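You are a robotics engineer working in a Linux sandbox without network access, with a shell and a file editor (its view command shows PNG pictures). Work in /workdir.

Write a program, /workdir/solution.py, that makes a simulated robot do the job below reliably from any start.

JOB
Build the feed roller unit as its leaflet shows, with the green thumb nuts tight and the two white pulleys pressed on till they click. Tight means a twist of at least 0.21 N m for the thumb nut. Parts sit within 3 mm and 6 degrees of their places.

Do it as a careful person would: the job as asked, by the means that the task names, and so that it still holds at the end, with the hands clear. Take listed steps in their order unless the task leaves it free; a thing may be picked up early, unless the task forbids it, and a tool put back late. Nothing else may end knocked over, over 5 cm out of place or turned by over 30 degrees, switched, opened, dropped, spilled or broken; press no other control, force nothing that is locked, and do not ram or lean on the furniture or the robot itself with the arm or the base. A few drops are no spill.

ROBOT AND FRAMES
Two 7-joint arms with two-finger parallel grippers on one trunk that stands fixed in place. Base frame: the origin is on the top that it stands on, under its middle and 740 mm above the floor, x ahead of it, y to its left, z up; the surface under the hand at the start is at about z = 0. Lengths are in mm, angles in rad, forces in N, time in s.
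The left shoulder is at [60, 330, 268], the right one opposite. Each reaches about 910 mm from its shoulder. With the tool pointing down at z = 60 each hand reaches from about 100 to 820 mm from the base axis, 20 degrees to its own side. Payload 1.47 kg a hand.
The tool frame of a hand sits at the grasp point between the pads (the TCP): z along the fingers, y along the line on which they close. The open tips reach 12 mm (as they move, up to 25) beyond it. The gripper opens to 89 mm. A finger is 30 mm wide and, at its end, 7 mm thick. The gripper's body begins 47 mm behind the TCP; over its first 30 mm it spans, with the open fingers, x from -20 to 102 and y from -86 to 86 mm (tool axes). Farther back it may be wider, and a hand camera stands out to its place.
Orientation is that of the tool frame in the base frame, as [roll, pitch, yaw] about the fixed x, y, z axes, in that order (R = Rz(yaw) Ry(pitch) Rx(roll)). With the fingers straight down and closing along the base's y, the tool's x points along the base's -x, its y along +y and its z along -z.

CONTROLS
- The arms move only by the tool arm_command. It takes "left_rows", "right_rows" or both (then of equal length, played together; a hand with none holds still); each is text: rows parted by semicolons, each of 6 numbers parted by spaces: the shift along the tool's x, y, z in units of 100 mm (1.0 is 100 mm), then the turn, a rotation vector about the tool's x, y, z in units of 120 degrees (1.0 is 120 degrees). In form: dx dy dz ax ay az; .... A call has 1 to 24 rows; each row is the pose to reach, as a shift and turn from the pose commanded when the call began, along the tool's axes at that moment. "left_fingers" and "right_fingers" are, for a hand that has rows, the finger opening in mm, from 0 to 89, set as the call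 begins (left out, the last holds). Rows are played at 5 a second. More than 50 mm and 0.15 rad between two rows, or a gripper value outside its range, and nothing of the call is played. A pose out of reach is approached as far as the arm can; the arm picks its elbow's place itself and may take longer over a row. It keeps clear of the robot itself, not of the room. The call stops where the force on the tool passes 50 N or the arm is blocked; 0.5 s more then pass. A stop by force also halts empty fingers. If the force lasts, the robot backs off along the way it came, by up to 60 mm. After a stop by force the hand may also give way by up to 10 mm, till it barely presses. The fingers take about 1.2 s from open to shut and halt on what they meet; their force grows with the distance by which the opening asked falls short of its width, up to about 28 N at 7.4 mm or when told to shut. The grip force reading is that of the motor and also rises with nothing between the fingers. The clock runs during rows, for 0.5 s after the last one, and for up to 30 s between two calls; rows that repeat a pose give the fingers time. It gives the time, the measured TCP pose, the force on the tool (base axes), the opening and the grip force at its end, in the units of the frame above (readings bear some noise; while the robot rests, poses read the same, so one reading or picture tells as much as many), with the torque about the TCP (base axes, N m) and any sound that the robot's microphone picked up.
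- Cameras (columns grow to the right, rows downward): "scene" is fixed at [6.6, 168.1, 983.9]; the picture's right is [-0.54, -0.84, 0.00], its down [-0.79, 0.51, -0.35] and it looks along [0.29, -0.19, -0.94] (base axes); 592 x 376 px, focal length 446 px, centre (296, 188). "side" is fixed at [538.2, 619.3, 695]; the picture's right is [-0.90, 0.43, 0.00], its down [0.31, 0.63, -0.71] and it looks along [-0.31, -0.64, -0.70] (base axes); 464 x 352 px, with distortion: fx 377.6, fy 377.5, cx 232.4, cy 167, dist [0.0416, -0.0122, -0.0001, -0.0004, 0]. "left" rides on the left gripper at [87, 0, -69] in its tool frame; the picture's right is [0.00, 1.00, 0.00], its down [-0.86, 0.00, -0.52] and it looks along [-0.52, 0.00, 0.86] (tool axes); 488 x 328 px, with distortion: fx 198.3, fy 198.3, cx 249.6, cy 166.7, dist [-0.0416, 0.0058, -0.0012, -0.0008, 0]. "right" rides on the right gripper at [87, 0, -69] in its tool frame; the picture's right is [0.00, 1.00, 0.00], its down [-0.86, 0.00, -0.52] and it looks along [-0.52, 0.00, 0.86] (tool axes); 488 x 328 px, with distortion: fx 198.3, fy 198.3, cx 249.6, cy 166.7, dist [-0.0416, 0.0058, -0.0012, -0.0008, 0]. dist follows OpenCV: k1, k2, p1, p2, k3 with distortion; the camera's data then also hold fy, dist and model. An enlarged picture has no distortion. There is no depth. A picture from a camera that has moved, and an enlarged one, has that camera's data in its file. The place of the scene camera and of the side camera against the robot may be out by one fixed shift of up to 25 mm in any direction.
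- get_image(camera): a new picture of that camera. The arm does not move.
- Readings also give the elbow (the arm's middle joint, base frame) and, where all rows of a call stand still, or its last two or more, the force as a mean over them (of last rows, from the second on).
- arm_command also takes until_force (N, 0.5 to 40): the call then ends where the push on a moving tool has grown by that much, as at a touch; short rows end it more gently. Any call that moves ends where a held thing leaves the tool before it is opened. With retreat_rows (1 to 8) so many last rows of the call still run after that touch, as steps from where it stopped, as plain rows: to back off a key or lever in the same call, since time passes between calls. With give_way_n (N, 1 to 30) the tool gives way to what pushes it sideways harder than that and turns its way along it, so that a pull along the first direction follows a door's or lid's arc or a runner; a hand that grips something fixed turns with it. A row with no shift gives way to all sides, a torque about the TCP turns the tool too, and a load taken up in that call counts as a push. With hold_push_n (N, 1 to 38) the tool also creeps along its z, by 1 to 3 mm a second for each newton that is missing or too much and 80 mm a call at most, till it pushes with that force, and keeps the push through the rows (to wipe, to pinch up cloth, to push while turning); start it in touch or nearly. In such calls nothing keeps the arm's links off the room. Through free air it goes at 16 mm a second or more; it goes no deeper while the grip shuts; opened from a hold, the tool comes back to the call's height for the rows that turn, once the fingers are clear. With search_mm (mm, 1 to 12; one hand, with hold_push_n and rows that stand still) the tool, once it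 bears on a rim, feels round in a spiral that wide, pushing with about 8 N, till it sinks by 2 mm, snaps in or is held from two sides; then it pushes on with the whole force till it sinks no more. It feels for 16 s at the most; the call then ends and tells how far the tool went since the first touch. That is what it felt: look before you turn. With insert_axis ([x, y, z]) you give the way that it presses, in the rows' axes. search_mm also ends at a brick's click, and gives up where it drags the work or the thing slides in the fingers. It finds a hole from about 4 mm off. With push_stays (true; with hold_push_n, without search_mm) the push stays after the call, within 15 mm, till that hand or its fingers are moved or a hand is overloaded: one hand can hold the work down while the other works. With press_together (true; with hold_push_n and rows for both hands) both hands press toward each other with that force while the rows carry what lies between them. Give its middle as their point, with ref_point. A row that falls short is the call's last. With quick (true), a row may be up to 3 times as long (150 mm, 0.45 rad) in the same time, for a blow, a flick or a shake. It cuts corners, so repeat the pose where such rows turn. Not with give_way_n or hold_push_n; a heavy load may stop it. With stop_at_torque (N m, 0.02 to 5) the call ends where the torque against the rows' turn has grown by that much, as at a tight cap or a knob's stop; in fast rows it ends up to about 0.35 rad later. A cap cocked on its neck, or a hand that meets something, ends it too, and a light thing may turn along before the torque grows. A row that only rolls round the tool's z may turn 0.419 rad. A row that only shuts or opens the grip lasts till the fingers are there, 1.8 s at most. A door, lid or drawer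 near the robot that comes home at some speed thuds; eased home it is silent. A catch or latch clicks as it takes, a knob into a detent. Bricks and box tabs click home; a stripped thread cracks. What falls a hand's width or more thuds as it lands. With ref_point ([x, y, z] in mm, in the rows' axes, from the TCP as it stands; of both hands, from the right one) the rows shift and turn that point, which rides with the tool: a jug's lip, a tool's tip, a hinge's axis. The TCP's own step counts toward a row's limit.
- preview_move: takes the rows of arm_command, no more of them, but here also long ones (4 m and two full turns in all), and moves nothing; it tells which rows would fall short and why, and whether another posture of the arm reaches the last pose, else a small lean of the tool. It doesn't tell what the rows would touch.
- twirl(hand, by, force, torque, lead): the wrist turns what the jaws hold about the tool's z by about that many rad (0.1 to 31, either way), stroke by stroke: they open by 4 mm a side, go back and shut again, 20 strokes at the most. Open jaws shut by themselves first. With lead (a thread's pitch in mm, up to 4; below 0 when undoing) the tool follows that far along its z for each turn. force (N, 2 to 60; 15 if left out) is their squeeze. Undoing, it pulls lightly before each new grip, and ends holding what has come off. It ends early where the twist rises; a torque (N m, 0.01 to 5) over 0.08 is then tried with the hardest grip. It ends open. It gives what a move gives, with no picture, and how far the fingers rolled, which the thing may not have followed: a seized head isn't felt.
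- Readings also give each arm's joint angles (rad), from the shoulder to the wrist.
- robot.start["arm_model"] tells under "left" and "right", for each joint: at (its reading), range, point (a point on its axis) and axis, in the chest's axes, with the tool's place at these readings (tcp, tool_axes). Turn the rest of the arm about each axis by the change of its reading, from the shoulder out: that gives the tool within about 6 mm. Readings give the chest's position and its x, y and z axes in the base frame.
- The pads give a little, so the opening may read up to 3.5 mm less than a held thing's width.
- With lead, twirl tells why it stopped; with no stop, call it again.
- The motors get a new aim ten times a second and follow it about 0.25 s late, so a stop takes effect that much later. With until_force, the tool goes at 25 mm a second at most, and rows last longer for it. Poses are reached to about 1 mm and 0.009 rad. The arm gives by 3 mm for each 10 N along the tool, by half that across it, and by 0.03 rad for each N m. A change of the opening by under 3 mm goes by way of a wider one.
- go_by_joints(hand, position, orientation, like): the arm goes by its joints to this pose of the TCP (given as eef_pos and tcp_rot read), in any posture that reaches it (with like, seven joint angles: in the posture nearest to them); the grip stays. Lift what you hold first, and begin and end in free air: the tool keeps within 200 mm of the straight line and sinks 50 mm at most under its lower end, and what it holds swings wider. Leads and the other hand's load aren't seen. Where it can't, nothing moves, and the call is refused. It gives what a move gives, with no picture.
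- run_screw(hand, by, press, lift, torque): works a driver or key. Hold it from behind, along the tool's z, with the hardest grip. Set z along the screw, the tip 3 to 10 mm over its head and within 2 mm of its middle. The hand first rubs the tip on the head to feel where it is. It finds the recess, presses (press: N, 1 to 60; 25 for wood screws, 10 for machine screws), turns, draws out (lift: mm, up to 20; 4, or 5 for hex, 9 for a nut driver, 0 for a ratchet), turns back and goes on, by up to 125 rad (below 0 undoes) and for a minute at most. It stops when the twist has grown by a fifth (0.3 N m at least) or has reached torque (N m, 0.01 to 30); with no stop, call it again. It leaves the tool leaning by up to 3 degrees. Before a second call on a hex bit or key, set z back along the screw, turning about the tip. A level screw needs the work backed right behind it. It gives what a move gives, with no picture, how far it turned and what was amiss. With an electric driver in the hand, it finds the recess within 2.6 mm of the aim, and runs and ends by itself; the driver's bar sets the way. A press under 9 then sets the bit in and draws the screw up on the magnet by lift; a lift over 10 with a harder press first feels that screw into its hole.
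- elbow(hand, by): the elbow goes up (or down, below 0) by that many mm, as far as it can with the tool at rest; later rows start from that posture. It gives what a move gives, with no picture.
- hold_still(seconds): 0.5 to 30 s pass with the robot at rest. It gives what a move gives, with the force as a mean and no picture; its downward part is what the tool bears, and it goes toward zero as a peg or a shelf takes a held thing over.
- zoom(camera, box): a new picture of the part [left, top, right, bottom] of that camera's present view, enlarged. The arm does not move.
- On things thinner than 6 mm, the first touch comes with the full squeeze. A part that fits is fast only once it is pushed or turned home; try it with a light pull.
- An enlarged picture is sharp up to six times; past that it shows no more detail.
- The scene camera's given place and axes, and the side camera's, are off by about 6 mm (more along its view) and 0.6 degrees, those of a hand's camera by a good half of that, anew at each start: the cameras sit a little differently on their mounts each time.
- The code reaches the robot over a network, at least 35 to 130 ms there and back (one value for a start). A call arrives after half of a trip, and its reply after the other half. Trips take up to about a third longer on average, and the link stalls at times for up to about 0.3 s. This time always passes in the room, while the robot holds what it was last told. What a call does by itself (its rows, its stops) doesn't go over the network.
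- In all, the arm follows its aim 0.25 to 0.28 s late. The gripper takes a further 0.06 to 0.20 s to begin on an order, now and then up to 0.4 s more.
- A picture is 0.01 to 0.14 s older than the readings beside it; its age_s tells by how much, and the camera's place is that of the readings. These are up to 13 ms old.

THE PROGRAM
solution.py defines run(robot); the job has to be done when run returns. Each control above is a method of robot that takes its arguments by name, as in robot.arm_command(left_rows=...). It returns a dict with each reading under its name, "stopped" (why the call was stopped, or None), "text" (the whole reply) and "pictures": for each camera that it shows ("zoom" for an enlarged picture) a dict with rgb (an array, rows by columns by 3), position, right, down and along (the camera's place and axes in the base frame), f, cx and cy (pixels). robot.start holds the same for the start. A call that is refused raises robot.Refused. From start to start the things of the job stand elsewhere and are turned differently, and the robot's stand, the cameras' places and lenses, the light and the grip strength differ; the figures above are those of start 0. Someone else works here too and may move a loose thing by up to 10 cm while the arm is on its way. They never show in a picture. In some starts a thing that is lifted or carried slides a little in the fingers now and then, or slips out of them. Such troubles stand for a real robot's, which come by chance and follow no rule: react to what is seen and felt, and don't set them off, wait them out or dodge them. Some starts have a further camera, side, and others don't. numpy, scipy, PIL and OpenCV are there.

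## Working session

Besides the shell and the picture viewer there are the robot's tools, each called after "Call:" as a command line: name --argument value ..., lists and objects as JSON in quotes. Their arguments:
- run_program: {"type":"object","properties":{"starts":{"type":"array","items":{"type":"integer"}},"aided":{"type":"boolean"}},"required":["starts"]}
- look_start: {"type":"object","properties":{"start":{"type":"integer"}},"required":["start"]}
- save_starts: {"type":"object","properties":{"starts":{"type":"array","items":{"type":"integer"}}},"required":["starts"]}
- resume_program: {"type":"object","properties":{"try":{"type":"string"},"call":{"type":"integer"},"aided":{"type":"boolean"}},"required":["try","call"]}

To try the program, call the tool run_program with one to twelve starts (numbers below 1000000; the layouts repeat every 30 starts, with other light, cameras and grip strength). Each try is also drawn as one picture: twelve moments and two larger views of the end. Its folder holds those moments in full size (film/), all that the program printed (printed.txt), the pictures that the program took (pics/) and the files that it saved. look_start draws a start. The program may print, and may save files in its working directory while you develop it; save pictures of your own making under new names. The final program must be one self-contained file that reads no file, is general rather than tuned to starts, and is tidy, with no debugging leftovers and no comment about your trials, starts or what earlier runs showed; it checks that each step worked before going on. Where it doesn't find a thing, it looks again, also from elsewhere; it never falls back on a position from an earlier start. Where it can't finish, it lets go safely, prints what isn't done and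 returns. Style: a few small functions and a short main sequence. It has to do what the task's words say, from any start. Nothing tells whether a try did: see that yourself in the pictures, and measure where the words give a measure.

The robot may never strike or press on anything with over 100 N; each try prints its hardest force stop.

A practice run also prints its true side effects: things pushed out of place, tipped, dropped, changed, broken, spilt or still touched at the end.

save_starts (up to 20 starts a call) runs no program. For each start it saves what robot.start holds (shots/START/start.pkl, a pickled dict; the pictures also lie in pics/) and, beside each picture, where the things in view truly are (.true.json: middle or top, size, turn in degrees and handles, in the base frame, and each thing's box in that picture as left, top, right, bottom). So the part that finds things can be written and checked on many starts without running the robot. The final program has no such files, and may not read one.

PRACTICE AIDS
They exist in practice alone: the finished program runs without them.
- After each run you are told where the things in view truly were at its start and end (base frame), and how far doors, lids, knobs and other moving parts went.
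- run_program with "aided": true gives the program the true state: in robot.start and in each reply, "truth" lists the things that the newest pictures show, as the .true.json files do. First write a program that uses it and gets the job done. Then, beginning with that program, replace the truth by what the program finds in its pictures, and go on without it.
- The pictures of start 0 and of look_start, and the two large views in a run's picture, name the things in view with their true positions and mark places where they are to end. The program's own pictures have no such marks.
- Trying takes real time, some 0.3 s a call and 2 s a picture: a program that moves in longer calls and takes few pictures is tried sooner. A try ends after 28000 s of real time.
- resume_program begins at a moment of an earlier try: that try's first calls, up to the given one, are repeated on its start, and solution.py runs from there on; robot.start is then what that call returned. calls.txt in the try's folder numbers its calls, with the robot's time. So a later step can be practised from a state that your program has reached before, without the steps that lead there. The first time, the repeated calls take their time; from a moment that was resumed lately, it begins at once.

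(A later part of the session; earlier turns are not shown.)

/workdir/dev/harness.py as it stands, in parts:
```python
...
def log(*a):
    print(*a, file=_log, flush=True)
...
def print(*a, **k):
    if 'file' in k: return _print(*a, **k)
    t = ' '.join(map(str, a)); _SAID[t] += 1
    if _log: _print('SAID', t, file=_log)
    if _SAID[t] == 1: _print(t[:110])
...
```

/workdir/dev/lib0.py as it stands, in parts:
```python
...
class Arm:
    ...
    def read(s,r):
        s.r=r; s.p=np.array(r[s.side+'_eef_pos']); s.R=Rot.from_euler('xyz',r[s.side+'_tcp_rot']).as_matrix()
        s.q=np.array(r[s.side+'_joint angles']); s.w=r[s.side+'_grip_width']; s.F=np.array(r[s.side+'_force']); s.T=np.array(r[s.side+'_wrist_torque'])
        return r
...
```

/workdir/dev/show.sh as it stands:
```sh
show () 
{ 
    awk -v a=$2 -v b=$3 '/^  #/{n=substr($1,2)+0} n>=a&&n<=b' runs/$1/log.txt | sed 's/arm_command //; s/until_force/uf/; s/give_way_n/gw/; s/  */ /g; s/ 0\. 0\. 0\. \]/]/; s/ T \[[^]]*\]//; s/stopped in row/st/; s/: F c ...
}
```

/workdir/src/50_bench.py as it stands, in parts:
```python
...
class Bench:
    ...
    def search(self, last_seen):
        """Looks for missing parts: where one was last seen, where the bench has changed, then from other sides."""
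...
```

Call:
run_program --starts '[86,84,62,70]'

```text
start 86: the program ran to its end; ended at 720 s after 377 calls; force stops 0; side effects: none; picture: runs/034_start86/film.png
truly, at the start (base frame, mm): bronze bush middle [500.0, 210.0, 9.0], turned 160.0 degrees; roller shaft middle [332.0, 102.0, 75.0], turned 90.0 degrees; feed roller middle [116.0, -26.0, 11.0], turned -39.0 degrees; feed roller middle [-13.0, 151.0, 11.0], turned 16.0 degrees; short sleeve middle [307.0, 278.0, 15.0], turned -142.0 degrees; long pillar middle [332.0, 214.0, 52.0], turned 90.0 degrees; bronze bush middle [195.0, 306.0, 9.0], turned 104.0 degrees; bronze bush middle [392.0, -97.0, 9.0], turned -106.0 degrees; roller shaft middle [332.0, -182.0, 75.0], turned 90.0 degrees; feed roller middle [277.0, -261.0, 19.0], turned 137.0 degrees; feed roller middle [183.0, -322.0, 16.0], turned 54.0 degrees; short sleeve middle [4.0, -232.0, 15.0], turned 26.0 degrees; long pillar middle [332.0, -294.0, 52.0], turned 90.0 degrees; bronze bush middle [458.0, -351.0, 9.0], turned 35.0 degrees; top plate middle [332.0, -40.0, 5.0], turned -90.0 degrees; thumb nut middle [287.0, 39.0, 8.0], turned -25.0 degrees
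truly, at the end (base frame, mm): bronze bush middle [500.0, 210.0, 9.0], turned 160.0 degrees; roller shaft middle [332.0, 102.0, 75.0], turned 90.0 degrees; feed roller middle [116.0, -26.0, 11.0], turned -39.0 degrees; feed roller middle [-13.0, 151.0, 11.0], turned 16.0 degrees; short sleeve middle [307.0, 278.0, 15.0], turned -142.0 degrees; long pillar middle [332.0, 214.0, 52.0], turned 90.0 degrees; bronze bush middle [195.0, 306.0, 9.0], turned 104.0 degrees; bronze bush middle [392.0, -97.0, 9.0], turned -106.0 degrees; roller shaft middle [332.0, -182.0, 75.0], turned 90.0 degrees; feed roller middle [277.0, -261.0, 19.0], turned 137.0 degrees; feed roller middle [183.0, -322.0, 16.0], turned 54.0 degrees; short sleeve middle [4.0, -232.0, 15.0], turned 26.0 degrees; long pillar middle [332.0, -294.0, 52.0], turned 90.0 degrees; bronze bush middle [458.0, -351.0, 9.0], turned 35.0 degrees; top plate middle [332.0, -40.0, 5.0], turned -90.0 degrees; thumb nut middle [287.0, 39.0, 8.0], turned -25.0 degrees
the left arm cannot get over the short sleeve
the fingers cannot get down to the feed roller
done 0 calls 377 clock 719.8 real 508 cpu 137

start 84: the program ran to its end; ended at 935 s after 520 calls; force stops 0; side effects: none; picture: runs/034_start84/film.png
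truly, at the start (base frame, mm): bronze bush middle [360.0, 233.0, 17.0], turned -58.0 degrees; roller shaft middle [346.0, 155.0, 75.0], turned 96.0 degrees; feed roller middle [383.0, 76.0, 11.0], turned -141.0 degrees; feed roller middle [82.0, 44.0, 11.0], turned -157.0 degrees; short sleeve middle [56.0, 155.0, 15.0], turned -102.0 degrees; long pillar middle [335.0, 266.0, 52.0], turned 96.0 degrees; bronze bush middle [287.0, 33.0, 9.0], turned -150.0 degrees; bronze bush middle [95.0, -63.0, 9.0], turned 62.0 degrees; roller shaft middle [332.0, -182.0, 75.0], turned 90.0 degrees; feed roller middle [181.0, -215.0, 19.0], turned -55.0 degrees; feed roller middle [251.0, -321.0, 17.0], turned 10.0 degrees; short sleeve middle [26.0, -201.0, 15.0], turned 23.0 degrees; long pillar middle [332.0, -294.0, 52.0], turned 90.0 degrees; bronze bush middle [426.0, -318.0, 9.0], turned 159.0 degrees; top plate middle [356.0, -44.0, 5.0], turned -98.0 degrees; thumb nut middle [70.0, 205.0, 8.0], turned -25.0 degrees
truly, at the end (base frame, mm): bronze bush middle [360.0, 233.0, 17.0], turned -58.0 degrees; roller shaft middle [346.0, 155.0, 75.0], turned 96.0 degrees; feed roller middle [383.0, 76.0, 11.0], turned -141.0 degrees; feed roller middle [82.0, 44.0, 11.0], turned -157.0 degrees; short sleeve middle [459.0, 280.0, 15.0], turned 127.0 degrees; long pillar middle [335.0, 266.0, 52.0], turned 96.0 degrees; bronze bush middle [287.0, 33.0, 9.0], turned -150.0 degrees; bronze bush middle [95.0, -63.0, 9.0], turned 62.0 degrees; roller shaft middle [332.0, -182.0, 75.0], turned 90.0 degrees; feed roller middle [181.0, -215.0, 19.0], turned -55.0 degrees; feed roller middle [140.0, 80.0, 11.0], turned -46.0 degrees; short sleeve middle [26.0, -201.0, 15.0],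 turned 23.0 degrees; long pillar middle [332.0, -294.0, 52.0], turned 90.0 degrees; bronze bush middle [426.0, -318.0, 9.0], turned 159.0 degrees; top plate middle [356.0, -44.0, 5.0], turned -98.0 degrees; thumb nut middle [70.0, 205.0, 8.0], turned -25.0 degrees
done 0 calls 520 clock 935.3 real 679 cpu 148

start 62: the program ran to its end; ended at 1025 s after 538 calls; force stops 0; side effects: none; picture: runs/034_start62/film.png
truly, at the start (base frame, mm): bronze bush middle [106.0, 6.0, 9.0], turned 62.0 degrees; roller shaft middle [382.0, -48.0, 75.0], turned 90.0 degrees; feed roller middle [402.0, -153.0, 11.0], turned -179.0 degrees; feed roller middle [342.0, -102.0, 11.0], turned -171.0 degrees; short sleeve middle [74.0, -92.0, 15.0], turned 143.0 degrees; long pillar middle [382.0, 64.0, 52.0], turned 90.0 degrees; bronze bush middle [248.0, 162.0, 9.0], turned 4.0 degrees; bronze bush middle [103.0, -154.0, 9.0], turned 131.0 degrees; roller shaft middle [382.0, -332.0, 75.0], turned 90.0 degrees; feed roller middle [424.0, -418.0, 11.0], turned -109.0 degrees; feed roller middle [423.0, -270.0, 11.0], turned -107.0 degrees; short sleeve middle [152.0, -526.0, 15.0], turned -137.0 degrees; long pillar middle [382.0, -444.0, 52.0], turned 90.0 degrees; bronze bush middle [86.0, -221.0, 9.0], turned 134.0 degrees; top plate middle [358.0, -210.0, 5.0], turned -92.0 degrees; thumb nut middle [352.0, 15.0, 16.0], turned 124.0 degrees
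truly, at the end (base frame, mm): bronze bush middle [106.0, 6.0, 9.0], turned 62.0 degrees; roller shaft middle [382.0, -48.0, 75.0], turned 90.0 degrees; feed roller middle [402.0, -153.0, 11.0], turned -179.0 degrees; feed roller middle [342.0, -102.0, 11.0], turned -171.0 degrees; short sleeve middle [259.0, -11.0, 23.0], turned 66.0 degrees; long pillar middle [382.0, 64.0, 52.0], turned 90.0 degrees; bronze bush middle [248.0, 162.0, 9.0], turned 4.0 degrees; bronze bush middle [103.0, -154.0, 9.0], turned 131.0 degrees; roller shaft middle [382.0, -332.0, 75.0], turned 90.0 degrees; feed roller middle [139.0, 89.0, 11.0], turned -35.0 degrees; feed roller middle [423.0, -270.0, 11.0], turned -107.0 degrees; short sleeve middle [152.0, -526.0, 15.0], turned -137.0 degrees; long pillar middle [382.0, -444.0, 52.0], turned 90.0 degrees; bronze bush middle [86.0, -221.0, 9.0], turned 134.0 degrees; top plate middle [358.0, -210.0, 5.0], turned -92.0 degrees; thumb nut middle [352.0, 15.0, 16.0], turned 124.0 degrees
done 0 calls 538 clock 1024.6 real 695 cpu 131

start 70: the program ran to its end; ended at 702 s after 383 calls; force stops 0; side effects: none; picture: runs/034_start70/film.png
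truly, at the start (base frame, mm): bronze bush middle [452.0, 167.0, 9.0], turned -1.0 degrees; roller shaft middle [381.0, 252.0, 75.0], turned 90.0 degrees; feed roller middle [532.0, 359.0, 11.0], turned 114.0 degrees; feed roller middle [40.0, 215.0, 11.0], turned -8.0 degrees; short sleeve middle [204.0, 324.0, 23.0], turned -17.0 degrees; long pillar middle [381.0, 364.0, 52.0], turned 90.0 degrees; bronze bush middle [443.0, 283.0, 9.0], turned 3.0 degrees; bronze bush middle [331.0, 13.0, 9.0], turned 145.0 degrees; roller shaft middle [382.0, -32.0, 75.0], turned 90.0 degrees; feed roller middle [188.0, -144.0, 19.0], turned -88.0 degrees; feed roller middle [189.0, 23.0, 11.0], turned -95.0 degrees; short sleeve middle [302.0, -133.0, 23.0], turned 54.0 degrees; long pillar middle [382.0, -144.0, 52.0], turned 90.0 degrees; bronze bush middle [114.0, -61.0, 9.0], turned -21.0 degrees; top plate middle [364.0, 127.0, 5.0], turned -85.0 degrees; thumb nut middle [143.0, 420.0, 8.0], turned -47.0 degrees
truly, at the end (base frame, mm): bronze bush middle [452.0, 167.0, 9.0], turned -1.0 degrees; roller shaft middle [381.0, 252.0, 75.0], turned 90.0 degrees; feed roller middle [532.0, 359.0, 11.0], turned 114.0 degrees; feed roller middle [40.0, 215.0, 11.0], turned -8.0 degrees; short sleeve middle [204.0, 324.0, 23.0], turned -17.0 degrees; long pillar middle [381.0, 364.0, 52.0], turned 90.0 degrees; bronze bush middle [443.0, 283.0, 9.0], turned 3.0 degrees; bronze bush middle [331.0, 13.0, 9.0], turned 145.0 degrees; roller shaft middle [382.0, -32.0, 75.0], turned 90.0 degrees; feed roller middle [188.0, -144.0, 19.0], turned -88.0 degrees; feed roller middle [121.0, 48.0, 11.0], turned -95.0 degrees; short sleeve middle [459.0, 431.0, 15.0], turned 15.0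 degrees; long pillar middle [382.0, -144.0, 52.0], turned 90.0 degrees; bronze bush middle [114.0, -61.0, 9.0], turned -21.0 degrees; top plate middle [364.0, 127.0, 5.0], turned -85.0 degrees; thumb nut middle [143.0, 420.0, 8.0], turned -47.0 degrees
the feed roller is not in the fingers
the pulley cannot be put down as planned
<run_path>.Slip: the pulley slipped out of the fingers
done 0 calls 383 clock 702.4 real 513 cpu 132
```

```bash
cd /workdir; for s in 86 84 62 70; do echo == $s; awk '/^  #/{n=$1} /^SAID|^>> clasp|^!! clasp/{print $0, n}' runs/034_start$s/log.txt | sed 's/  */ /g' | cut -c1-160; done
```

```text
== 86
>> clasp sleeve [ 3.6 -231.8 15.2] t0/93 s0.72 grip 2.4 left pitch 120 tool [ -8.9 -217.9 34.5] tilt 60 yaw -48 held [-7.4 0. 25.8] #247
!! clasp the left arm cannot get over the short sleeve #255
SAID the left arm cannot get over the short sleeve #255
>> clasp roller [ 276.4 -260.8 19.4] t0/1 s0.81 grip 3.5 left pitch 120 tool [ 269.1 -248. 41.8] tilt 60 yaw -60 held [-12. 0. 23.9] #255
!! clasp the fingers cannot get down to the feed roller #261
SAID the fingers cannot get down to the feed roller #261
SAID no lay bronze bush #272
SAID no lay thumb nut #272
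>> clasp pulley [ 206.5 -170.7 15.4] t0/25 s0.67 grip 4.6 right pitch 120 tool [ 193.6 -168. 36.9] tilt 60 yaw -12 held [-12. 0. 22.1] #272
>> clasp pulley [179.4 141.6 19.6] t0/0 s0.60 grip 1.0 right pitch -20 tool [183.8 136.4 45. ] tilt 20 yaw 130 held [-2.3 0. 26.2] #303
SAID at foot True 436.0 pulley [375.7 8.5 11.1] t89/93 s0.58 #347
>> clasp pulley [375.7 8.5 11.1] t89/93 s0.58 grip 24.7 left pitch -60 tool [380.2 17.5 34.5] tilt 31 yaw 99 held [ 4. 0. 25.1] #347
SAID then True pulley [437.9 286.6 6.4] t0/28 s0.89 #373
SAID done 0 calls 377 clock 719.8 real 508 cpu 137 #377
== 84
SAID no lay bronze bush #257
>> clasp sleeve [ 55.2 155.2 15.4] t0/-49 s0.84 grip 1.4 left pitch -135 tool [ 42.7 149.7 40.2] tilt 45 yaw -156 held [ 7.9 0. 27.2] #257
SAID at foot False 430.0 sleeve [459.8 278.8 8.7] t92/121 s0.68 #289
>> clasp sleeve [459.8 278.8 8.7] t92/121 s0.68 grip 4.0 left pitch 30 tool [450.4 294.1 28. ] tilt 62 yaw -59 held [-8.5 0. 24.9] #289
SAID then True sleeve [459.9 279.4 14.8] t0/109 s0.85 #315
SAID no lay thumb nut #315
>> clasp pulley [ 408.5 -257.7 7.1] t0/108 s0.79 grip 4.7 right pitch 135 tool [ 411. -265.1 32. ] tilt 45 yaw 108 held [-12. 0. 23.1] #315
>> clasp pulley [223.2 239.9 19.2] t0/0 s0.56 grip 2.0 left pitch 40 tool [232. 244.9 44.7] tilt 40 yaw 30 held [ 8.6 0. 26.1] #347
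SAID at foot True 430.0 pulley [405.7 -59. 10.8] t90/89 s0.61 #379
>> clasp pulley [405.7 -59. 10.8] t90/89 s0.61 grip 29.2 right pitch -60 tool [400.9 -49.8 34. ] tilt 32 yaw 83 held [ 4. 0. 25.1] #379
SAID then True pulley [274.9 104.3 7.1] t0/-59 s0.83 #408
>> clasp roller [ 250.5 -321.2 16.4] t27/-89 s0.76 grip 3.4 right pitch -75 tool [ 247. -316.3 40. ] tilt 49 yaw -85 held [-14. 0. 19.9] #408
>> clasp roller [224.5 239.5 22.3] t0/0 s0.69 grip 1.6 left pitch -20 tool [230.3 242.8 49.7] tilt 20 yaw -151 held [-3. 0. 28.] #437
SAID at foot True 430.0 roller [419. 66.5 13.7] t89/90 s0.72 #463
>> clasp roller [419. 66.5 13.7] t0/0 s0.72 grip 3.0 left pitch -40 tool [407.4 66.4 39.9] tilt 40 yaw 0 held [-7.9 0. 27.5] #463
SAID then True roller [220.3 239.4 21.9] t89/135 s0.66 #494
>> clasp roller [220.3 239.4 21.9] t89/135 s0.66 grip 2.7 left pitch -60 tool [231.9 227.9 41.1] tilt 31 yaw -45 held [-4. 0. 24.9] #494
SAID then True roller [141. 79.8 10.6] t0/-128 s0.88 #518
SAID done 0 calls 520 clock 935.3 real 679 cpu 148 #520
== 62
SAID no lay thumb nut #218
>> clasp sleeve [ 75.2 -91.8 15.6] t0/-54 s0.89 grip 1.8 left pitch 120 tool [ 91.5 -84.6 34.5] tilt 60 yaw -156 held [-7.4 0. 24.8] #218
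>> clasp sleeve [259.4 -12.6 16.1] t0/0 s0.67 grip 2.4 left pitch -40 tool [259.4 -7.1 41.4] tilt 40 yaw -90 held [-12. 0. 22.9] #246
SAID at foot True 468.0 sleeve [ 409.8 -229.2 9.3] t92/92 s0.64 #290
>> clasp sleeve [ 409.8 -229.2 9.3] t92/92 s0.64 grip 4.3 right pitch -60 tool [ 409.2 -214.7 31.8] tilt 32 yaw 92 held [-0.6 0. 26.8] #290
SAID then True sleeve [259.7 -11. 22.9] t0/-30 s0.69 #315
>> clasp roller [ 425.4 -417.4 11.3] t0/178 s0.72 grip 5.3 right pitch 120 tool [ 429.6 -430.3 37.6] tilt 60 yaw 108 held [-16. 0. 24.9] #315
>> clasp roller [142.4 89.1 14.6] t0/0 s0.68 grip 1.0 right pitch -20 tool [140.2 82.7 42. ] tilt 20 yaw 71 held [-3. 0. 28.] #344
SAID at foot True 468.0 roller [ 459.1 -234.6 15.6] t91/90 s0.69 #371
>> clasp roller [ 459.1 -234.6 15.6] t0/0 s0.69 grip 3.6 right pitch -20 tool [ 451.6 -234.6 44.8] tilt 20 yaw 0 held [-3. 0. 30.] #371
SAID then True roller [219.8 48.2 22.6] t88/120 s0.64 #398
>> clasp roller [219.8 48.2 22.6] t88/120 s0.64 grip 2.8 right pitch -50 tool [229.3 32.2 40.7] tilt 42 yaw -60 held [-2. 0. 25.9] #398
SAID then True roller [140.4 89.2 10.5] t0/-91 s0.80 #423
>> clasp pulley [ 418.9 -100. 7.4] t0/-176 s0.89 grip 3.3 right pitch 135 tool [ 418.1 -107.8 32.2] tilt 45 yaw 84 held [-12. 0. 23.1] #423
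>> clasp pulley [463.6 128. 11. ] t0/0 s0.51 grip 0.9 left pitch -10 tool [465.2 129.8 37.2] tilt 10 yaw -131 held [-2.2 0. 26.3] #454
SAID at foot True 468.0 pulley [452.9 -93.6 10.7] t90/86 s0.59 #484
>> clasp pulley [452.9 -93.6 10.7] t0/0 s0.59 grip 2.7 right pitch -10 tool [444.3 -93. 37.9] tilt 10 yaw -4 held [ 3.8 0. 28.3] #484
SAID then True pulley [456.5 128.3 11.6] t90/75 s0.59 #511
>> clasp pulley [456.5 128.3 11.6] t90/75 s0.59 grip 6.7 left pitch -60 tool [461.1 145.5 30.2] tilt 30 yaw 75 held [-6. 0. 25.1] #511
SAID then True pulley [140.2 -72.2 6.8] t0/-174 s0.83 #536
SAID no lay bronze bush #536
SAID done 0 calls 538 clock 1024.6 real 695 cpu 131 #538
== 70
SAID no lay bronze bush #213
>> clasp sleeve [ 301.9 -133.2 22.9] t0/-58 s0.94 grip 1.4 left pitch 135 tool [ 300.4 -118.9 45.5] tilt 45 yaw -84 held [-5.9 0. 26.2] #213
>> clasp sleeve [460.7 432.6 7.3] t0/0 s0.55 grip 1.7 left pitch -10 tool [458.4 432.3 32.2] tilt 10 yaw 9 held [-2. 0. 24.9] #243
SAID at foot True 488.0 sleeve [398.7 87.5 7.7] t89/87 s0.61 #284
>> clasp sleeve [398.7 87.5 7.7] t89/87 s0.61 grip 9.4 left pitch -90 tool [404. 92. 31.5] tilt 12 yaw 87 held [-5. 0. 24.3] #284
SAID then True sleeve [462.4 430.6 7.4] t88/80 s0.58 #309
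>> clasp sleeve [462.4 430.6 7.4] t88/80 s0.58 grip 3.5 left pitch -60 tool [464.4 441.9 31.7] tilt 28 yaw 80 held [ 1.4 0. 26.8] #309
SAID then True sleeve [459.9 432.4 13.3] t0/178 s0.89 #334
>> clasp roller [188.3 22.4 10.9] t0/145 s0.87 grip 2.4 left pitch -150 tool [179.1 26.5 36.2] tilt 30 yaw 156 held [ 4. 0. 26.9] #334
!! clasp the feed roller is not in the fingers #343
SAID the feed roller is not in the fingers #343
>> clasp pulley [298.6 -90.1 14.9] t0/-67 s0.91 grip 3.4 left pitch 120 tool [288.1 -82.5 38.6] tilt 60 yaw -36 held [-14. 0. 23.1] #364
SAID the pulley cannot be put down as planned #382
SAID <run_path>.Slip: the pulley slipped out of the fingers #383
SAID done 0 calls 383 clock 702.4 real 513 cpu 132 #383
```

```bash
cd /workdir; . dev/show.sh; show 034_start70 364 383; show 034_start86 248 262
```

```text
 #364 zoom camera=left box=[252 100 344 162]
 fits examine roller [121.7 49.5 9.4] t0/42 s0.88
== examine roller [122.3 50.3 15. ] t0/0 s1.02 -> roller [121.7 49.5 9.3] t0/42 s0.87 cpu0 #364
== search -> None cpu2 #364
>> restage pulley [298.6 -90.1 14.9] t0/-67 s0.91
>> clasp pulley [298.6 -90.1 14.9] t0/-67 s0.91 grip 3.4 left pitch 120 tool [288.1 -82.5 38.6] tilt 60 yaw -36 held [-14. 0. 23.1]
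 #365 left_rows=1:[ 1.98 0. -9.3] -> t681 p [97.8, -17.3, 197.9] F [0.5, -0.6, -0.2] w 7.9 0.1 
 #366 go_by_joints hand=left position=[192.92 -13.36 197. ] orientation=[-3.14 -0.4 -0.63] -> t685 p [193.1, -13.1, 197.3] F [0.5, -0.5, -0.8] w 7.9 0.0 
 #367 left_rows=5:[108.35 -0.05 45.81 0.02 37.04 -0. ] -> t687 p [286.2, -80.1, 196.3] F [0.7, 0.0, 0.2] w 7.9 0.1 
 #368 left_rows=6:[-93.85 0.04 54.27] -> t689 p [289.1, -81.8, 89.9] F [-0.5, 0.4, 0.3] w 7.9 0.0 
 #369 left_rows=1:[0. 0. 0. 0. 0. 0.] left_fingers=34.0 -> t690 p [289.1, -81.8, 89.9] F [-0.2, 0.3, -0.2] w 33.9 0.1 
 #370 zoom camera=left box=[199 204 300 272]
 #371 uf=6 left_rows=3:[-26.12 -2.08 14.75] -> t692 p [287.4, -80.7, 59.0] F [0.0, -0.3, 0.5] w 33.9 0.1 
 #372 uf=6 left_rows=4:[-17.31 0. 10.01] -> t694 p [288.4, -80.4, 38.4] F [0.6, -0.4, -0.5] w 33.9 0.1 
 #373 left_rows=1:[0. 0. 0. 0. 0. 0.] left_fingers=0.0 -> t695 p [288.4, -80.5, 38.4] F [0.7, -0.6, 0.6] w 25.2 26.9 
 fits clasp pulley [299.6 -88.2 14.9] t0/-67 s0.96
== clasp -> None cpu0 #373
 #374 left_rows=4:[ 21.64 -0.01 -12.51] -> t696 p [288.8, -79.7, 63.5] F [0.3, -0.5, 0.9] w 25.2 27.2 
 #375 left_rows=5:[115.49 -0.05 -66.78] -> t698 p [289.4, -79.5, 197.7] F [-0.6, -0.3, -0.5] w 25.2 26.8 
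 #376 left_rows=5:[ -58.89 0.03 -101.84 -0.02 -37.04 0. ] -> t700 p [195.4, -11.6, 196.4] F [0.0, 0.2, 0.9] w 23.9 26.2 
 #377 go_by_joints hand=left position=[172.25 -65.94 197. ] orientation=[-3.14 0.4 -2.79] REFUSED it found no way there; nothing moved
 #378 go_by_joints hand=left position=[232.25 -65.94 197. ] orientation=[-3.14 0.4 -2.79] REFUSED it found no way there; nothing moved
 #379 go_by_joints hand=left position=[214.67 -23.51 197. ] orientation=[-3.14 0.4 -2.79] REFUSED it found no way there; nothing moved
 #380 go_by_joints hand=left position=[302.25 -65.94 197. ] orientation=[-3.14 0.4 -2.79] REFUSED it found no way there; nothing moved
 #381 go_by_joints hand=left position=[ 214.67 -108.36 197. ] orientation=[-3.14 0.4 -2.79] REFUSED it found no way there; nothing moved
 #382 go_by_joints hand=left position=[264.17 25.99 197. ] orientation=[-3.14 0.4 -2.79] REFUSED it found no way there; nothing moved
!! restage the pulley cannot be put down as planned
SAID the pulley cannot be put down as planned
>> put_back left
 #383 uf=3 left_rows=24:[-46.03 0.02 108.87] -> t702 p [194.8, -12.1, 157.0] F [-0.2, 0.4, 0.2] w 0.0 22.1 st 10: the held thing left the tool
!! put_back the pulley slipped out of the fingers
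Traceback (most recent call last):
 File "solution.py", line 1703, in run
 if not any(map(F.restage, [p for p in bench.loose if p.shape is shape])): log('SAID no lay', shape.name); continue
 ~~~^^^^^^^^^^^^^^^^^^^^^^^^^^^^^^^^^^^^^^^^^^^^^^^^^^^^^^^^^^^^^^
 File "solution.py", line 1770, in g
 try: r = f(self, *a, **k)
 ~^^^^^^^^^^^^^^^
 File "solution.py", line 1419, in restage
 raise Trouble(f"the {part.shape.name} cannot be put down as planned")
<run_path>.Trouble: the pulley cannot be put down as planned

During handling of the above exception, another exception occurred:

Traceback (most recent call last):
 File "solution.py", line 1846, in run
 else: _run(ROBOT)
 ~~~~^^^^^^^
 File "solution.py", line 1715, in run
 print(t); F.free_hand(); bench.search(F.origin)
 ~~~~~~~~~~~^^
 File "solution.py", line 1645, in free_hand
 self.put_back(arm)
 ~~~~~~~~~~~~~^^^^^
 File "solution.py", line 1770, in g
 try: r = f(self, *a, **k)
 ~^^^^^^^^^^^^^^^
 File "solution.py", line 1639, in put_back
 arm.shift(-Z * arm.aim.p[2], 5, uf=3)
 ~~~~~~~~~^^^^^^^^^^^^^^^^^^^^^^^^^^^^^^^^^^^^^
 File "solution.py", line 772, in shift
 return self.move(self.aim.moved(by), step, **options)
 ~~~~~~~~~^^^^^^^^^^^^^^^^^^^^^^^^^^^^^^^^^^^^^
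 File "solution.py", line 766, in move
 self.command([Pose(self.aim.p + shift * k / count, spin(turn * k / count) @ self.aim.R)
 ~~~~~~~~~~~~^^^^^^^^^^^^^^^^^^^^^^^^^^^^^^^^^^^^^^^^^^^^^^^^^^^^^^^^^^^^^^^^^^^^^^^^^^^
 File "solution.py", line 759, in command
 return self.note(self.robot.arm_command(**options), poses[-1])
 ~~~~~~~~~^^^^^^^^^^^^^^^^^^^^^^^^^^^^^^^^^^^^^^^^^^^^^^
 File "solution.py", line 745, in note
 raise Slip(f"the {lost.name} slipped out of the fingers")
<run_path>.Slip: the pulley slipped out of the fingers

SAID <run_path>.Slip: the pulley slipped out of the fingers
SAID done 0 calls 383 clock 702.4 real 513 cpu 132
 #248 right_rows=5:[ 0. 0. -132. 0. 0. 0.] -> t468 p [308.7, -45.9, 331.2] F [0.3, -0.5, 0.1] w 89.0 0.0 
 #249 go_by_joints hand=right position=[ 110. -810. 400.] orientation=[-3.14 0. -1.4 ] -> t471 p [108.9, -810.3, 399.8] F [0.6, -0.9, -0.5] w 89.0 0.1 
 #250 go_by_joints hand=left position=[ -87.71 -130.26 344.67] orientation=[ 3.14 -0.4 -0.84] REFUSED it found no way there; nothing moved
 #251 go_by_joints hand=left position=[-130.13 -87.83 344.67] orientation=[ 3.14 -0.4 -0.84] REFUSED it found no way there; nothing moved
 #252 go_by_joints hand=left position=[-147.71 -130.26 344.67] orientation=[ 3.14 -0.4 -0.84] REFUSED it found no way there; nothing moved
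 #253 go_by_joints hand=left position=[-217.71 -130.26 344.67] orientation=[ 3.14 -0.4 -0.84] REFUSED it found no way there; nothing moved
 #254 go_by_joints hand=left position=[-45.28 -87.83 344.67] orientation=[ 3.14 -0.4 -0.84] REFUSED it found no way there; nothing moved
 #255 go_by_joints hand=left position=[-87.71 -70.26 344.67] orientation=[ 3.14 -0.4 -0.84] REFUSED it found no way there; nothing moved
!! clasp the left arm cannot get over the short sleeve
!! restage the left arm cannot get over the short sleeve
SAID the left arm cannot get over the short sleeve
>> search None
== search -> None cpu0 #255
>> restage roller [ 276.4 -260.8 19.4] t0/1 s0.81
>> clasp roller [ 276.4 -260.8 19.4] t0/1 s0.81 grip 3.5 left pitch 120 tool [ 269.1 -248. 41.8] tilt 60 yaw -60 held [-12. 0. 23.9]
 #256 go_by_joints hand=left position=[ 210.29 -146.09 344.66] orientation=[ 3.14 -0.4 -1.05] -> t485 p [210.9, -146.8, 344.3] F [-0.1, -0.3, -0.5] w 88.8 0.1 
 #257 left_rows=5:[108.39 0.07 45.83 -0.02 37.06 0. ] -> t488 p [268.9, -247.2, 343.9] F [0.1, -0.3, -0.2] w 88.8 0.2 
 #258 left_rows=13:[-218.95 -0.14 126.5] -> t491 p [268.3, -250.0, 92.0] F [-0.3, 1.2, 0.7] w 88.8 0.0 
 #259 left_rows=1:[0. 0. 0. 0. 0. 0.] left_fingers=38.0 -> t492 p [268.1, -249.9, 91.9] F [1.0, 0.4, -0.1] w 37.7 0.1 
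 #260 zoom camera=left box=[197 201 299 270]
 #261 uf=6 left_rows=3:[-25.29 -1.46 16.19] -> t494 p [270.1, -250.4, 74.0] F [1.3, 0.1, 0.4] w 37.7 0.0 st 3
 fits clasp roller [ 278.4 -261.2 19.4] t0/1 s0.75
!! clasp the fingers cannot get down to the feed roller
!! restage the fingers cannot get down to the feed roller
SAID the fingers cannot get down to the feed roller
 #262 left_rows=1:[0. 0. 0. 0. 0. 0.] left_fingers=46.7 -> t496 p [269.7, -249.5, 74.4] F [0.6, -0.5, 1.7] w 46.8 0.0 
```

```bash
cd /workdir; cat > dev/slips.py <<'E'
import re,glob,numpy as np
from collections import Counter
C=Counter()
for f in sorted(glob.glob('/workdir/runs/0[2-9][0-9]_*/log.txt')):
    L=open(f).read().split('\n')
    idx=[k for k,l in enumerate(L) if l.startswith('>> clasp')]+[len(L)]
    for a,b in zip(idx,idx[1:]):
        m=re.search(r'clasp (\w+) \[(.*?)\] t(\d+).*pitch (-?\d+).*tilt (\d+).*held \[(.*)\]',L[a])
        if not m or any(l.startswith('!! clasp') for l in L[a:b]): continue
        h=np.array(m.group(6).split(),float); slip=any('slipped' in l for l in L[a:b])
        ws=[]
        for l in L[a:b]:
            w=re.search(r' w ([\d.]+) ([\d.]+)',l)
            if w and (ws or 'fingers=0.0' in l):
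                if ws and 'fingers=' in l or 'twirl' in l: break
                ws.append(float(w.group(1)))
        p=abs(int(m.group(4))); key=(m.group(1),'0' if p==0 else '<75' if p<75 else '<110' if p<110 else '>110')
        C[key+('n',)]+=1; C[key+('s',)]+=slip
        if p>=110 or (m.group(1) in('nut','bush','pulley') and p and (slip or min(ws)<ws[0]-.6)): print(f.split('/')[-2],m.group(1),'z',m.group(2).split()[2],'t'+m.group(3),'pitch',m.group(4),'tilt',m.group(5),h,'SLIP' if slip else '',ws if slip or min(ws)<ws[0]-.6 else '')
for k in sorted({k[:2] for k in C}): print(k,C[k+('s',)],'/',C[k+('n',)],end='; ')
E
python3 dev/slips.py
```

```text
020_start0 nut z 9.9 t13 pitch 10 tilt 10 [ 0.5  0.  25.9] SLIP [29.5, 28.7, 0.0]
020_start8 bush z 11. t89 pitch -90 tilt 1 [-10.8   0.   21.2] SLIP [21.3, 15.0, 0.0]
020_start8 bush z 9.1 t180 pitch -180 tilt 0 [ 3.   0.  18.5]  
020_start8 bush z 9.7 t180 pitch -180 tilt 0 [-0.   0.  18.5]  
020_start8 bush z 9.7 t180 pitch -180 tilt 0 [-0.   0.  18.5]  
020_start8 bush z 9.6 t180 pitch -180 tilt 0 [-0.   0.  18.5]  
020_start8 bush z 9.5 t180 pitch -180 tilt 0 [-0.   0.  18.5]  
020_start8 bush z 9.1 t180 pitch -180 tilt 0 [-0.   0.  18.5] SLIP [21.4, 14.1, 0.2]
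020_start8 bush z 9.2 t180 pitch -180 tilt 0 [-0.   0.  18.5] SLIP [21.5, 21.5, 21.5, 1.7]
020_start8 bush z 9.3 t180 pitch -180 tilt 0 [-0.   0.  18.5] SLIP [21.8, 21.8, 0.4]
020_start8 bush z 9. t180 pitch -180 tilt 0 [-0.   0.  18.5]  
021_start13 nut z 15.5 t0 pitch 40 tilt 40 [13.9  0.  24.2] SLIP [28.7, 28.7, 28.7, 28.7, 28.7, 28.7, 28.7, 28.7, 28.7, 28.7, 28.7, 28.7, 28.7, 28.7, 28.7, 28.7, 28.7, 28.7, 28.7, 28.7, 28.7, 28.7, 28.7, 28.7, 28.7, 28.7, 28.7, 28.7, 28.7, 28.7, 28.7, 28.7, 28.7, 28.7, 28.7, 28.7, 28.7, 28.7, 28.7, 28.7, 28.7, 28.7, 28.7, 28.7, 28.7, 88.8, 88.8, 28.7, 28.7, 88.8, 88.8, 28.7, 28.7, 28.7, 28.7, 28.7, 28.7, 28.7, 28.7, 28.7, 28.7, 28.7, 28.7, 28.7, 28.7, 28.7, 28.7, 28.7, 28.7, 28.7, 28.7, 28.7, 28.7, 28.7, 28.7, 28.7, 25.0, 0.0, 0.0, 0.0, 0.0, 0.0, 0.0, 0.0, 0.0, 0.0, 0.0, 0.0, 0.0, 0.0, 0.0, 0.0, 0.0, 0.0, 0.0, 0.0, 0.0, 0.0, 0.0, 0.0, 0.0, 0.0, 0.0, 0.0, 0.0, 88.8, 88.8, 0.0, 0.0, 88.8, 88.8, 0.0, 0.0, 0.0, 0.0, 0.0, 0.0, 0.0, 0.0, 88.8, 88.8, 0.0, 0.0, 88.8, 88.8, 0.0, 0.0, 0.0, 0.0, 0.0, 0.0, 0.0, 0.0, 0.0, 0.0, 0.0, 0.0, 0.0, 0.0, 0.0, 0.0, 0.0, 0.0, 0.0, 0.0, 0.0, 0.0, 0.0, 0.0, 0.0, 0.0, 0.0, 88.8, 88.8, 0.0, 0.0, 0.0, 0.0, 88.8, 88.8, 0.0, 0.0, 0.0, 0.0]
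021_start8 bush z 9.6 t0 pitch 40 tilt 40 [11.1  0.  25.9] SLIP [22.1, 22.1, 0.0, 0.0, 0.0, 0.0, 0.0, 0.0, 0.0, 0.0, 0.0, 0.0, 0.0, 0.0, 0.0, 0.0, 0.0, 0.0, 0.0, 0.0, 0.0, 0.0, 0.0, 0.0, 88.5, 88.5, 88.5, 0.0, 0.0, 88.5, 88.5, 88.5, 88.5, 88.5, 0.0, 0.0, 0.0, 0.0, 0.0, 0.0, 0.0, 0.0, 0.0, 0.0]
021_start8 bush z 18.2 t88 pitch 120 tilt 32 [14.1  0.  19.9]  
021_start8 bush z 8.5 t180 pitch 120 tilt 60 [-9.9  0.  20.9] SLIP [22.1, 22.1, 2.0, 0.3, 0.3, 0.3, 0.3]
021_start8 bush z 9.2 t180 pitch 120 tilt 60 [-9.9  0.  20.9]  
025_start52 bush z 8.2 t180 pitch 120 tilt 60 [-9.9  0.  20.9] SLIP [21.1, 6.8]
030_start59 bush z 8.5 t180 pitch 120 tilt 60 [-9.9  0.  20.9]  
031_start70 nut z 8.7 t0 pitch 30 tilt 30 [ 9.5  0.  24.5] SLIP [29.9, 29.7, 0.0]
031_start74 bush z 19.1 t180 pitch 120 tilt 60 [-9.9  0.  20.9]  
031_start74 bush z 18.2 t90 pitch 30 tilt 60 [-5.6  0.  27.4] SLIP [21.7, 21.7, 0.0, 0.0, 0.0, 0.0]
033_start70 nut z 13.9 t142 pitch 165 tilt 53 [-11.2   0.   21. ]  
033_start70 nut z 6.8 t180 pitch 120 tilt 60 [-11.4   0.   21.4] SLIP [30.0, 30.0, 0.0]
033_start70 nut z 8.1 t180 pitch 120 tilt 60 [-11.4   0.   21.4] SLIP [28.9, 28.9, 28.9, 28.9, 28.9, 28.9, 0.1]
033_start70 nut z 15.4 t180 pitch 120 tilt 60 [-11.4   0.   21.4] SLIP [30.0, 30.0, 30.0, 30.0, 0.1]
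033_start85 nut z 6.8 t180 pitch 120 tilt 60 [-11.4   0.   21.4]  
034_start62 sleeve z 15.6 t0 pitch 120 tilt 60 [-7.4  0.  24.8]  
034_start62 roller z 11.3 t0 pitch 120 tilt 60 [-16.    0.   24.9]  
034_start62 pulley z 7.4 t0 pitch 135 tilt 45 [-12.    0.   23.1]  
034_start70 sleeve z 22.9 t0 pitch 135 tilt 45 [-5.9  0.  26.2]  
034_start70 pulley z 14.9 t0 pitch 120 tilt 60 [-14.    0.   23.1] SLIP [25.2, 25.2, 25.2, 23.9, 0.0]
034_start84 sleeve z 15.4 t0 pitch -135 tilt 45 [ 7.9  0.  27.2]  
034_start84 pulley z 7.1 t0 pitch 135 tilt 45 [-12.    0.   23.1]  
034_start84 pulley z 10.8 t90 pitch -60 tilt 32 [ 4.   0.  25.1]  [25.2, 24.1, 24.1, 24.1, 24.1, 24.1, 24.1, 24.1]
034_start86 pulley z 15.4 t0 pitch 120 tilt 60 [-12.    0.   22.1]  
('bush', '0') 9 / 270; ('bush', '<110') 1 / 35; ('bush', '<75') 2 / 38; ('bush', '>110') 5 / 15; ('nut', '0') 7 / 127; ('nut', '<75') 3 / 34; ('nut', '>110') 3 / 5; ('pillar', '0') 4 / 120; ('pillar', '<75') 0 / 2; ('plate', '0') 6 / 80; ('plate', '<75') 0 / 14; ('pulley', '0') 1 / 94; ('pulley', '<75') 0 / 24; ('pulley', '>110') 1 / 4; ('roller', '0') 1 / 246; ('roller', '<110') 0 / 1; ('roller', '<75') 1 / 66; ('roller', '>110') 0 / 1; ('shaft', '0') 9 / 145; ('shaft', '<110') 1 / 4; ('shaft', '<75') 0 / 4; ('sleeve', '0') 3 / 130; ('sleeve', '<110') 0 / 4; ('sleeve', '<75') 0 / 28; ('sleeve', '>110') 0 / 3; 
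```

```bash
cd /workdir; cat > dev/widths.py <<'E'
import re,glob,numpy as np
from collections import defaultdict
D=defaultdict(list)
for f in sorted(glob.glob('/workdir/runs/0[2-9][0-9]_*/log.txt')):
    L=open(f).read().split('\n')
    idx=[k for k,l in enumerate(L) if l.startswith('>> clasp')]+[len(L)]
    for a,b in zip(idx,idx[1:]):
        m=re.search(r'clasp (\w+) \[(.*?)\] t(\d+).*pitch (-?\d+) tool \[(.*?)\] tilt (\d+) yaw (-?\d+) held \[(.*)\]',L[a])
        if not m or any(l.startswith('!! clasp') for l in L[a:b]): continue
        h=np.array(m.group(8).split(),float); slip=any('slipped' in l for l in L[a:b])
        g=[l for l in L[a:b] if 'fingers=0.0' in l]; s=[l for l in L[a:b] if 'fits clasp' in l]
        if not g or not s: continue
        w,F=map(float,re.search(r' w ([\d.]+) ([\d.]+)',g[0]).groups()); p=np.array(eval(re.search(r' p (\[.*?\])',g[0]).group(1)))
        seen=np.array(re.search(r'\[(.*?)\]',s[0]).group(1).split(),float); d=p-np.array(m.group(5).split(),float)-(seen-np.array(m.group(2).split(),float))
        y=np.radians(int(m.group(7))); d=np.array([d[0]*np.cos(y)+d[1]*np.sin(y),-d[0]*np.sin(y)+d[1]*np.cos(y),d[2]]).round(1)
        D[m.group(1)].append((w,slip,f.split('/')[-2],g[0].split()[0],'t'+m.group(3),int(m.group(4)),h,d,F,re.search(r' F (\[.*?\])',g[0]).group(1)))
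for n,W in (('nut',30),('bush',22),('pulley',26),('roller',30),('sleeve',18)):
    w=np.array([r[0] for r in D[n]]); s=np.array([r[1] for r in D[n]]); e=W+np.array([-9,-2,-1.6,-1.2,-.8,-.6,-.4,-.2,9])
    print(n,np.histogram(w,e)[0],np.histogram(w[s],e)[0])
    for r in D[n]:
        if r[0]>W-.25 or r[0]<W-2: print('   ',*r)
E
python3 dev/widths.py | cut -c1-150 | head -70
```

```text
nut [ 0  0 11 32 18 19 26 60] [0 0 2 2 0 3 1 5]
    30.1 False 020_start0 #662 t0 0 [ 0.   0.  24.9] [ 0.5 -0.8 -0.4] 28.0 [-0.1, 0.2, 0.2]
    30.0 False 020_start13 #567 t0 0 [ 0.   0.  24.9] [ 0.1  0.4 -0.2] 28.1 [0.8, -0.3, 0.9]
    29.8 False 020_start21 #819 t0 0 [ 0.   0.  24.9] [-0.3  0.1  0.8] 28.4 [0.2, 0.1, 1.3]
    30.0 False 020_start3 #652 t0 0 [ 0.   0.  24.9] [-0.2  0.9  0.7] 27.5 [-0.2, 0.5, 0.4]
    30.0 False 020_start3 #708 t0 0 [ 0.   0.  24.9] [ 0.1  1.3 -0.8] 28.0 [-0.5, 0.0, 0.8]
    30.1 False 020_start9 #775 t0 0 [ 0.   0.  24.9] [ 0.3  0.1 -0.4] 28.6 [-0.9, 0.7, -0.5]
    30.0 False 021_start1 #603 t0 20 [ 9.   0.  25.8] [ 0.  -0.1  0.3] 26.7 [-0.8, -1.1, -0.5]
    30.1 False 021_start1 #677 t0 20 [11.   0.  24.8] [ 0.7 -0.3  0.5] 26.8 [-0.4, -0.4, 0.7]
    29.9 True 021_start13 #627 t0 0 [ 0.   0.  24.9] [-0.5 -0.   0. ] 28.5 [0.3, -0.1, -0.9]
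    30.1 False 021_start14 #727 t0 0 [ 0.   0.  25.9] [-0.4 -0.1  0.1] 27.7 [0.5, -0.8, 0.8]
    29.9 False 021_start3 #647 t0 0 [ 0.   0.  24.9] [ 0.  -0.2 -0.2] 27.8 [-0.2, 0.0, 0.4]
    30.1 False 021_start3 #702 t0 0 [ 0.   0.  24.9] [ 1.1  0.3 -0.6] 28.2 [-0.8, -0.2, 0.0]
    30.0 False 021_start4 #614 t0 0 [ 0.   0.  24.9] [-0.2 -0.6 -0.7] 27.8 [0.4, 0.6, -0.6]
    29.8 False 021_start4 #641 t0 0 [ 0.   0.  24.9] [-0.5 -0.4 -0.6] 27.7 [0.9, -0.1, 0.0]
    30.0 False 021_start9 #708 t0 0 [ 0.   0.  24.9] [ 0.3 -0.4  0. ] 27.9 [0.3, 0.0, 0.1]
    30.0 False 021_start9 #790 t0 0 [ 0.   0.  24.9] [ 0.  -0.1  0. ] 27.5 [-0.1, -0.7, 0.7]
    30.3 False 025_start32 #962 t0 0 [ 0.   0.  24.9] [ 0.5 -0.   0.3] 28.2 [-0.1, 0.1, 0.3]
    29.9 False 025_start37 #1332 t0 40 [13.9  0.  24.2] [ 0.2 -0.2 -0.7] 27.9 [-0.6, 0.1, 0.7]
    30.1 False 025_start40 #714 t0 0 [ 0.   0.  24.9] [ 0.8  0.2 -0.1] 27.7 [1.0, -0.3, 0.8]
    30.1 False 025_start41 #727 t0 30 [11.5  0.  24.5] [-0.7  0.6 -0.3] 27.9 [-0.2, 0.4, -0.2]
    29.9 False 025_start44 #558 t0 0 [ 0.   0.  24.9] [ 0.  -0.1 -0.5] 27.5 [0.2, -0.1, 1.1]
    30.1 False 025_start45 #733 t0 0 [ 0.   0.  24.9] [ 0.  -0.   0.6] 27.9 [-0.4, 0.0, 0.5]
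    29.8 False 025_start52 #606 t0 0 [ 0.   0.  24.9] [-0.1  0.   0.1] 28.0 [-0.1, -0.1, 0.6]
    29.9 False 025_start54 #608 t0 0 [ 0.   0.  24.9] [-0.1  0.  -0.1] 23.2 [-0.3, -0.3, 0.8]
    30.1 False 025_start54 #637 t0 30 [ 9.5  0.  24.5] [-1.4  0.3 -0.9] 23.2 [0.3, -0.9, 0.8]
    30.1 False 025_start55 #649 t0 0 [ 0.   0.  24.9] [-0.   0.4  0.3] 25.0 [0.8, 0.3, 0.0]
    30.1 False 030_start43 #619 t0 0 [ 0.   0.  24.9] [-0.7  0.2  0.2] 28.2 [-0.1, -0.7, 0.5]
    30.0 False 030_start49 #595 t0 0 [ 0.   0.  24.9] [-0.3  0.6 -0.1] 22.6 [0.3, -0.3, -0.3]
    30.1 False 030_start50 #573 t0 0 [ 0.   0.  24.9] [0.6 0.6 0.8] 28.5 [-0.3, -0.4, 0.1]
    30.1 False 030_start53 #709 t0 20 [ 5.   0.  24.8] [-0.1  0.  -0.2] 27.7 [0.0, 0.5, -0.5]
    29.8 False 030_start58 #597 t0 30 [11.5  0.  24.5] [ 0.4 -0.2  0.9] 24.0 [0.3, -0.1, 0.1]
    29.9 False 030_start59 #578 t0 0 [ 0.   0.  24.9] [-0.2 -0.7  0.5] 24.6 [0.9, -0.9, 0.6]
    30.0 False 030_start59 #606 t0 0 [ 0.   0.  24.9] [-0.3  0.3 -1.1] 24.6 [-0.5, 0.5, 0.1]
    29.9 True 030_start71 #682 t0 0 [ 0.   0.  24.9] [ 0.4  0.1 -0.4] 23.0 [0.1, 0.0, -0.3]
    30.3 False 030_start71 #751 t0 0 [ 0.   0.  24.9] [-0.3 -0.8 -0.3] 23.1 [-0.1, -0.4, 0.2]
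    29.9 False 030_start82 #643 t0 0 [ 0.   0.  24.9] [0.4 0.1 0.8] 20.6 [0.5, 0.2, 0.1]
    29.9 False 031_start60 #671 t0 10 [12.5  0.  23.9] [-0.6 -0.1  0.6] 28.0 [-0.1, 0.4, 0.1]
    30.0 False 031_start61 #602 t0 10 [ 8.5  0.  25.9] [ 0.3 -0.6  0.1] 27.9 [0.3, 0.6, 0.1]
    30.0 False 031_start61 #744 t0 10 [ 0.5  0.  24.9] [-0.3  0.2 -0.5] 28.6 [-0.6, 0.0, 0.3]
    29.8 False 031_start61 #766 t0 0 [ 0.   0.  24.9] [-0.2  0.2 -0.1] 27.5 [0.6, -0.3, -0.4]
    29.8 False 031_start67 #846 t0 30 [13.5  0.  24.5] [-0.5  0.2  0.8] 27.5 [-0.2, -0.3, 0.8]
    29.9 True 031_start70 #676 t0 30 [ 9.5  0.  24.5] [-0.4 -0.2 -1.4] 26.9 [0.7, -0.1, 0.3]
    30.1 False 031_start70 #739 t0 0 [ 0.   0.  24.9] [-0.4 -0.2 -0.9] 26.6 [-0.5, -0.3, -0.7]
    29.9 False 031_start84 #635 t0 0 [ 0.   0.  24.9] [-0.2 -0.1  0.7] 28.4 [-0.2, -0.2, 0.7]
    30.2 False 031_start84 #665 t0 30 [11.5  0.  24.5] [-0.6  0.2  0.6] 27.9 [0.2, 0.9, -0.5]
    29.9 False 031_start84 #688 t0 0 [ 0.   0.  24.9] [ 0.  -0.6  0. ] 27.7 [-0.7, -0.5, -0.4]
    30.0 False 031_start85 #670 t0 0 [ 0.   0.  24.9] [-0.5  0.1  0.9] 28.0 [-0.9, 0.2, 0.9]
    29.8 False 031_start85 #702 t0 0 [ 0.   0.  24.9] [-1.3 -0.2 -0.2] 28.2 [1.1, -0.9, 0.4]
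    29.8 False 033_start62 #863 t0 0 [ 0.   0.  24.9] [-0.3  0.8 -0.2] 21.9 [0.1, 0.1, 0.0]
    30.2 False 033_start70 #988 t0 30 [11.5  0.  24.5] [-0.7 -0.6 -1.4] 26.7 [-0.2, 0.0, 0.0]
    30.0 True 033_start70 #1062 t180 120 [-11.4   0.   21.4] [-0.6  0.6  0.8] 27.0 [0.7, 0.2, 0.7]
    30.0 True 033_start70 #1115 t180 120 [-11.4   0.   21.4] [-0.3 -0.1  0.8] 26.8 [-0.3, 0.6, 1.5]
    29.8 False 033_start74 #917 t0 0 [ 0.   0.  24.9] [-0.1 -0.2  0.3] 28.1 [-0.5, 0.5, -0.8]
    29.9 False 033_start74 #945 t0 0 [ 0.   0.  24.9] [-0.1 -0.3  0.8] 28.2 [-0.4, -0.5, 1.3]
    29.8 False 033_start75 #867 t0 0 [ 0.   0.  24.9] [ 0.4  0.  -0.4] 24.8 [0.4, -1.0, 0.8]
    30.1 False 033_start84 #935 t0 30 [11.5  0.  24.5] [ 0.3  0.1 -0.4] 28.0 [0.6, 0.4, 0.1]
    29.8 False 033_start85 #1019 t180 120 [-11.4   0.   21.4] [-1.1 -0.1  0.6] 28.1 [-0.1, 0.5, 1.3]
    30.2 False 033_start85 #1048 t0 0 [ 0.   0.  24.9] [-0.1  0.4 -0.3] 28.0 [0.8, 0.2, 0.3]
    30.0 False 033_start86 #671 t0 -10 [-12.5   0.   24.9] [-0.4 -0.5  0.5] 20.5 [-0.4, 0.4, 1.1]
    30.0 False 033_start86 #905 t0 30 [ 1.5  0.  26.5] [-0.   0.3 -0.8] 20.9 [0.0, -0.5, 0.1]
bush [  0   0   0  42  62  59  52 143] [0 0 0 1 2 2 6 6]
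    22.2 False 020_start21 #230 t0 0 [ 0.  0. 27.] [-0.4  0.4  0. ] 27.8 [-0.3, 0.3, 0.0]
    22.2 False 020_start21 #255 t0 0 [ 0.  0. 27.] [ 0.3 -0.2  0.6] 28.2 [-0.1, 0.2, 0.0]
    21.9 False 020_start21 #896 t0 0 [ 0.  0. 27.] [-0.8 -0.2 -0.6] 27.4 [-0.2, 0.1, -0.2]
    22.2 False 020_start25 #247 t0 0 [ 0.  0. 27.] [-0.3 -0.9 -0.5] 28.1 [0.6, 0.5, -0.4]
    22.1 False 020_start3 #254 t0 0 [ 0.  0. 27.] [ 0.6  1.4 -0.2] 27.4 [-0.5, 0.8, 0.3]
    21.8 False 020_start3 #279 t0 0 [ 0.  0. 27.] [ 0.4 -0.8  0.5] 27.4 [-0.3, 0.0, 0.5]
    22.2 False 020_start3 #736 t0 0 [ 0.  0. 27.] [-0.1 -0.1 -0.7] 28.1 [-0.3, 0.1, 0.1]
    21.9 False 020_start3 #923 t87 90 [ 4.8  0.  21.2] [0.7 0.6 0. ] 27.9 [0.5, -0.2, -0.2]Traceback (most recent call last):
  File "/workdir/dev/widths.py", line 21, in <module>
    if r[0]>W-.25 or r[0]<W-2: print('   ',*r)
                               ~~~~~^^^^^^^^^^
BrokenPipeError: [Errno 32] Broken pipe
```

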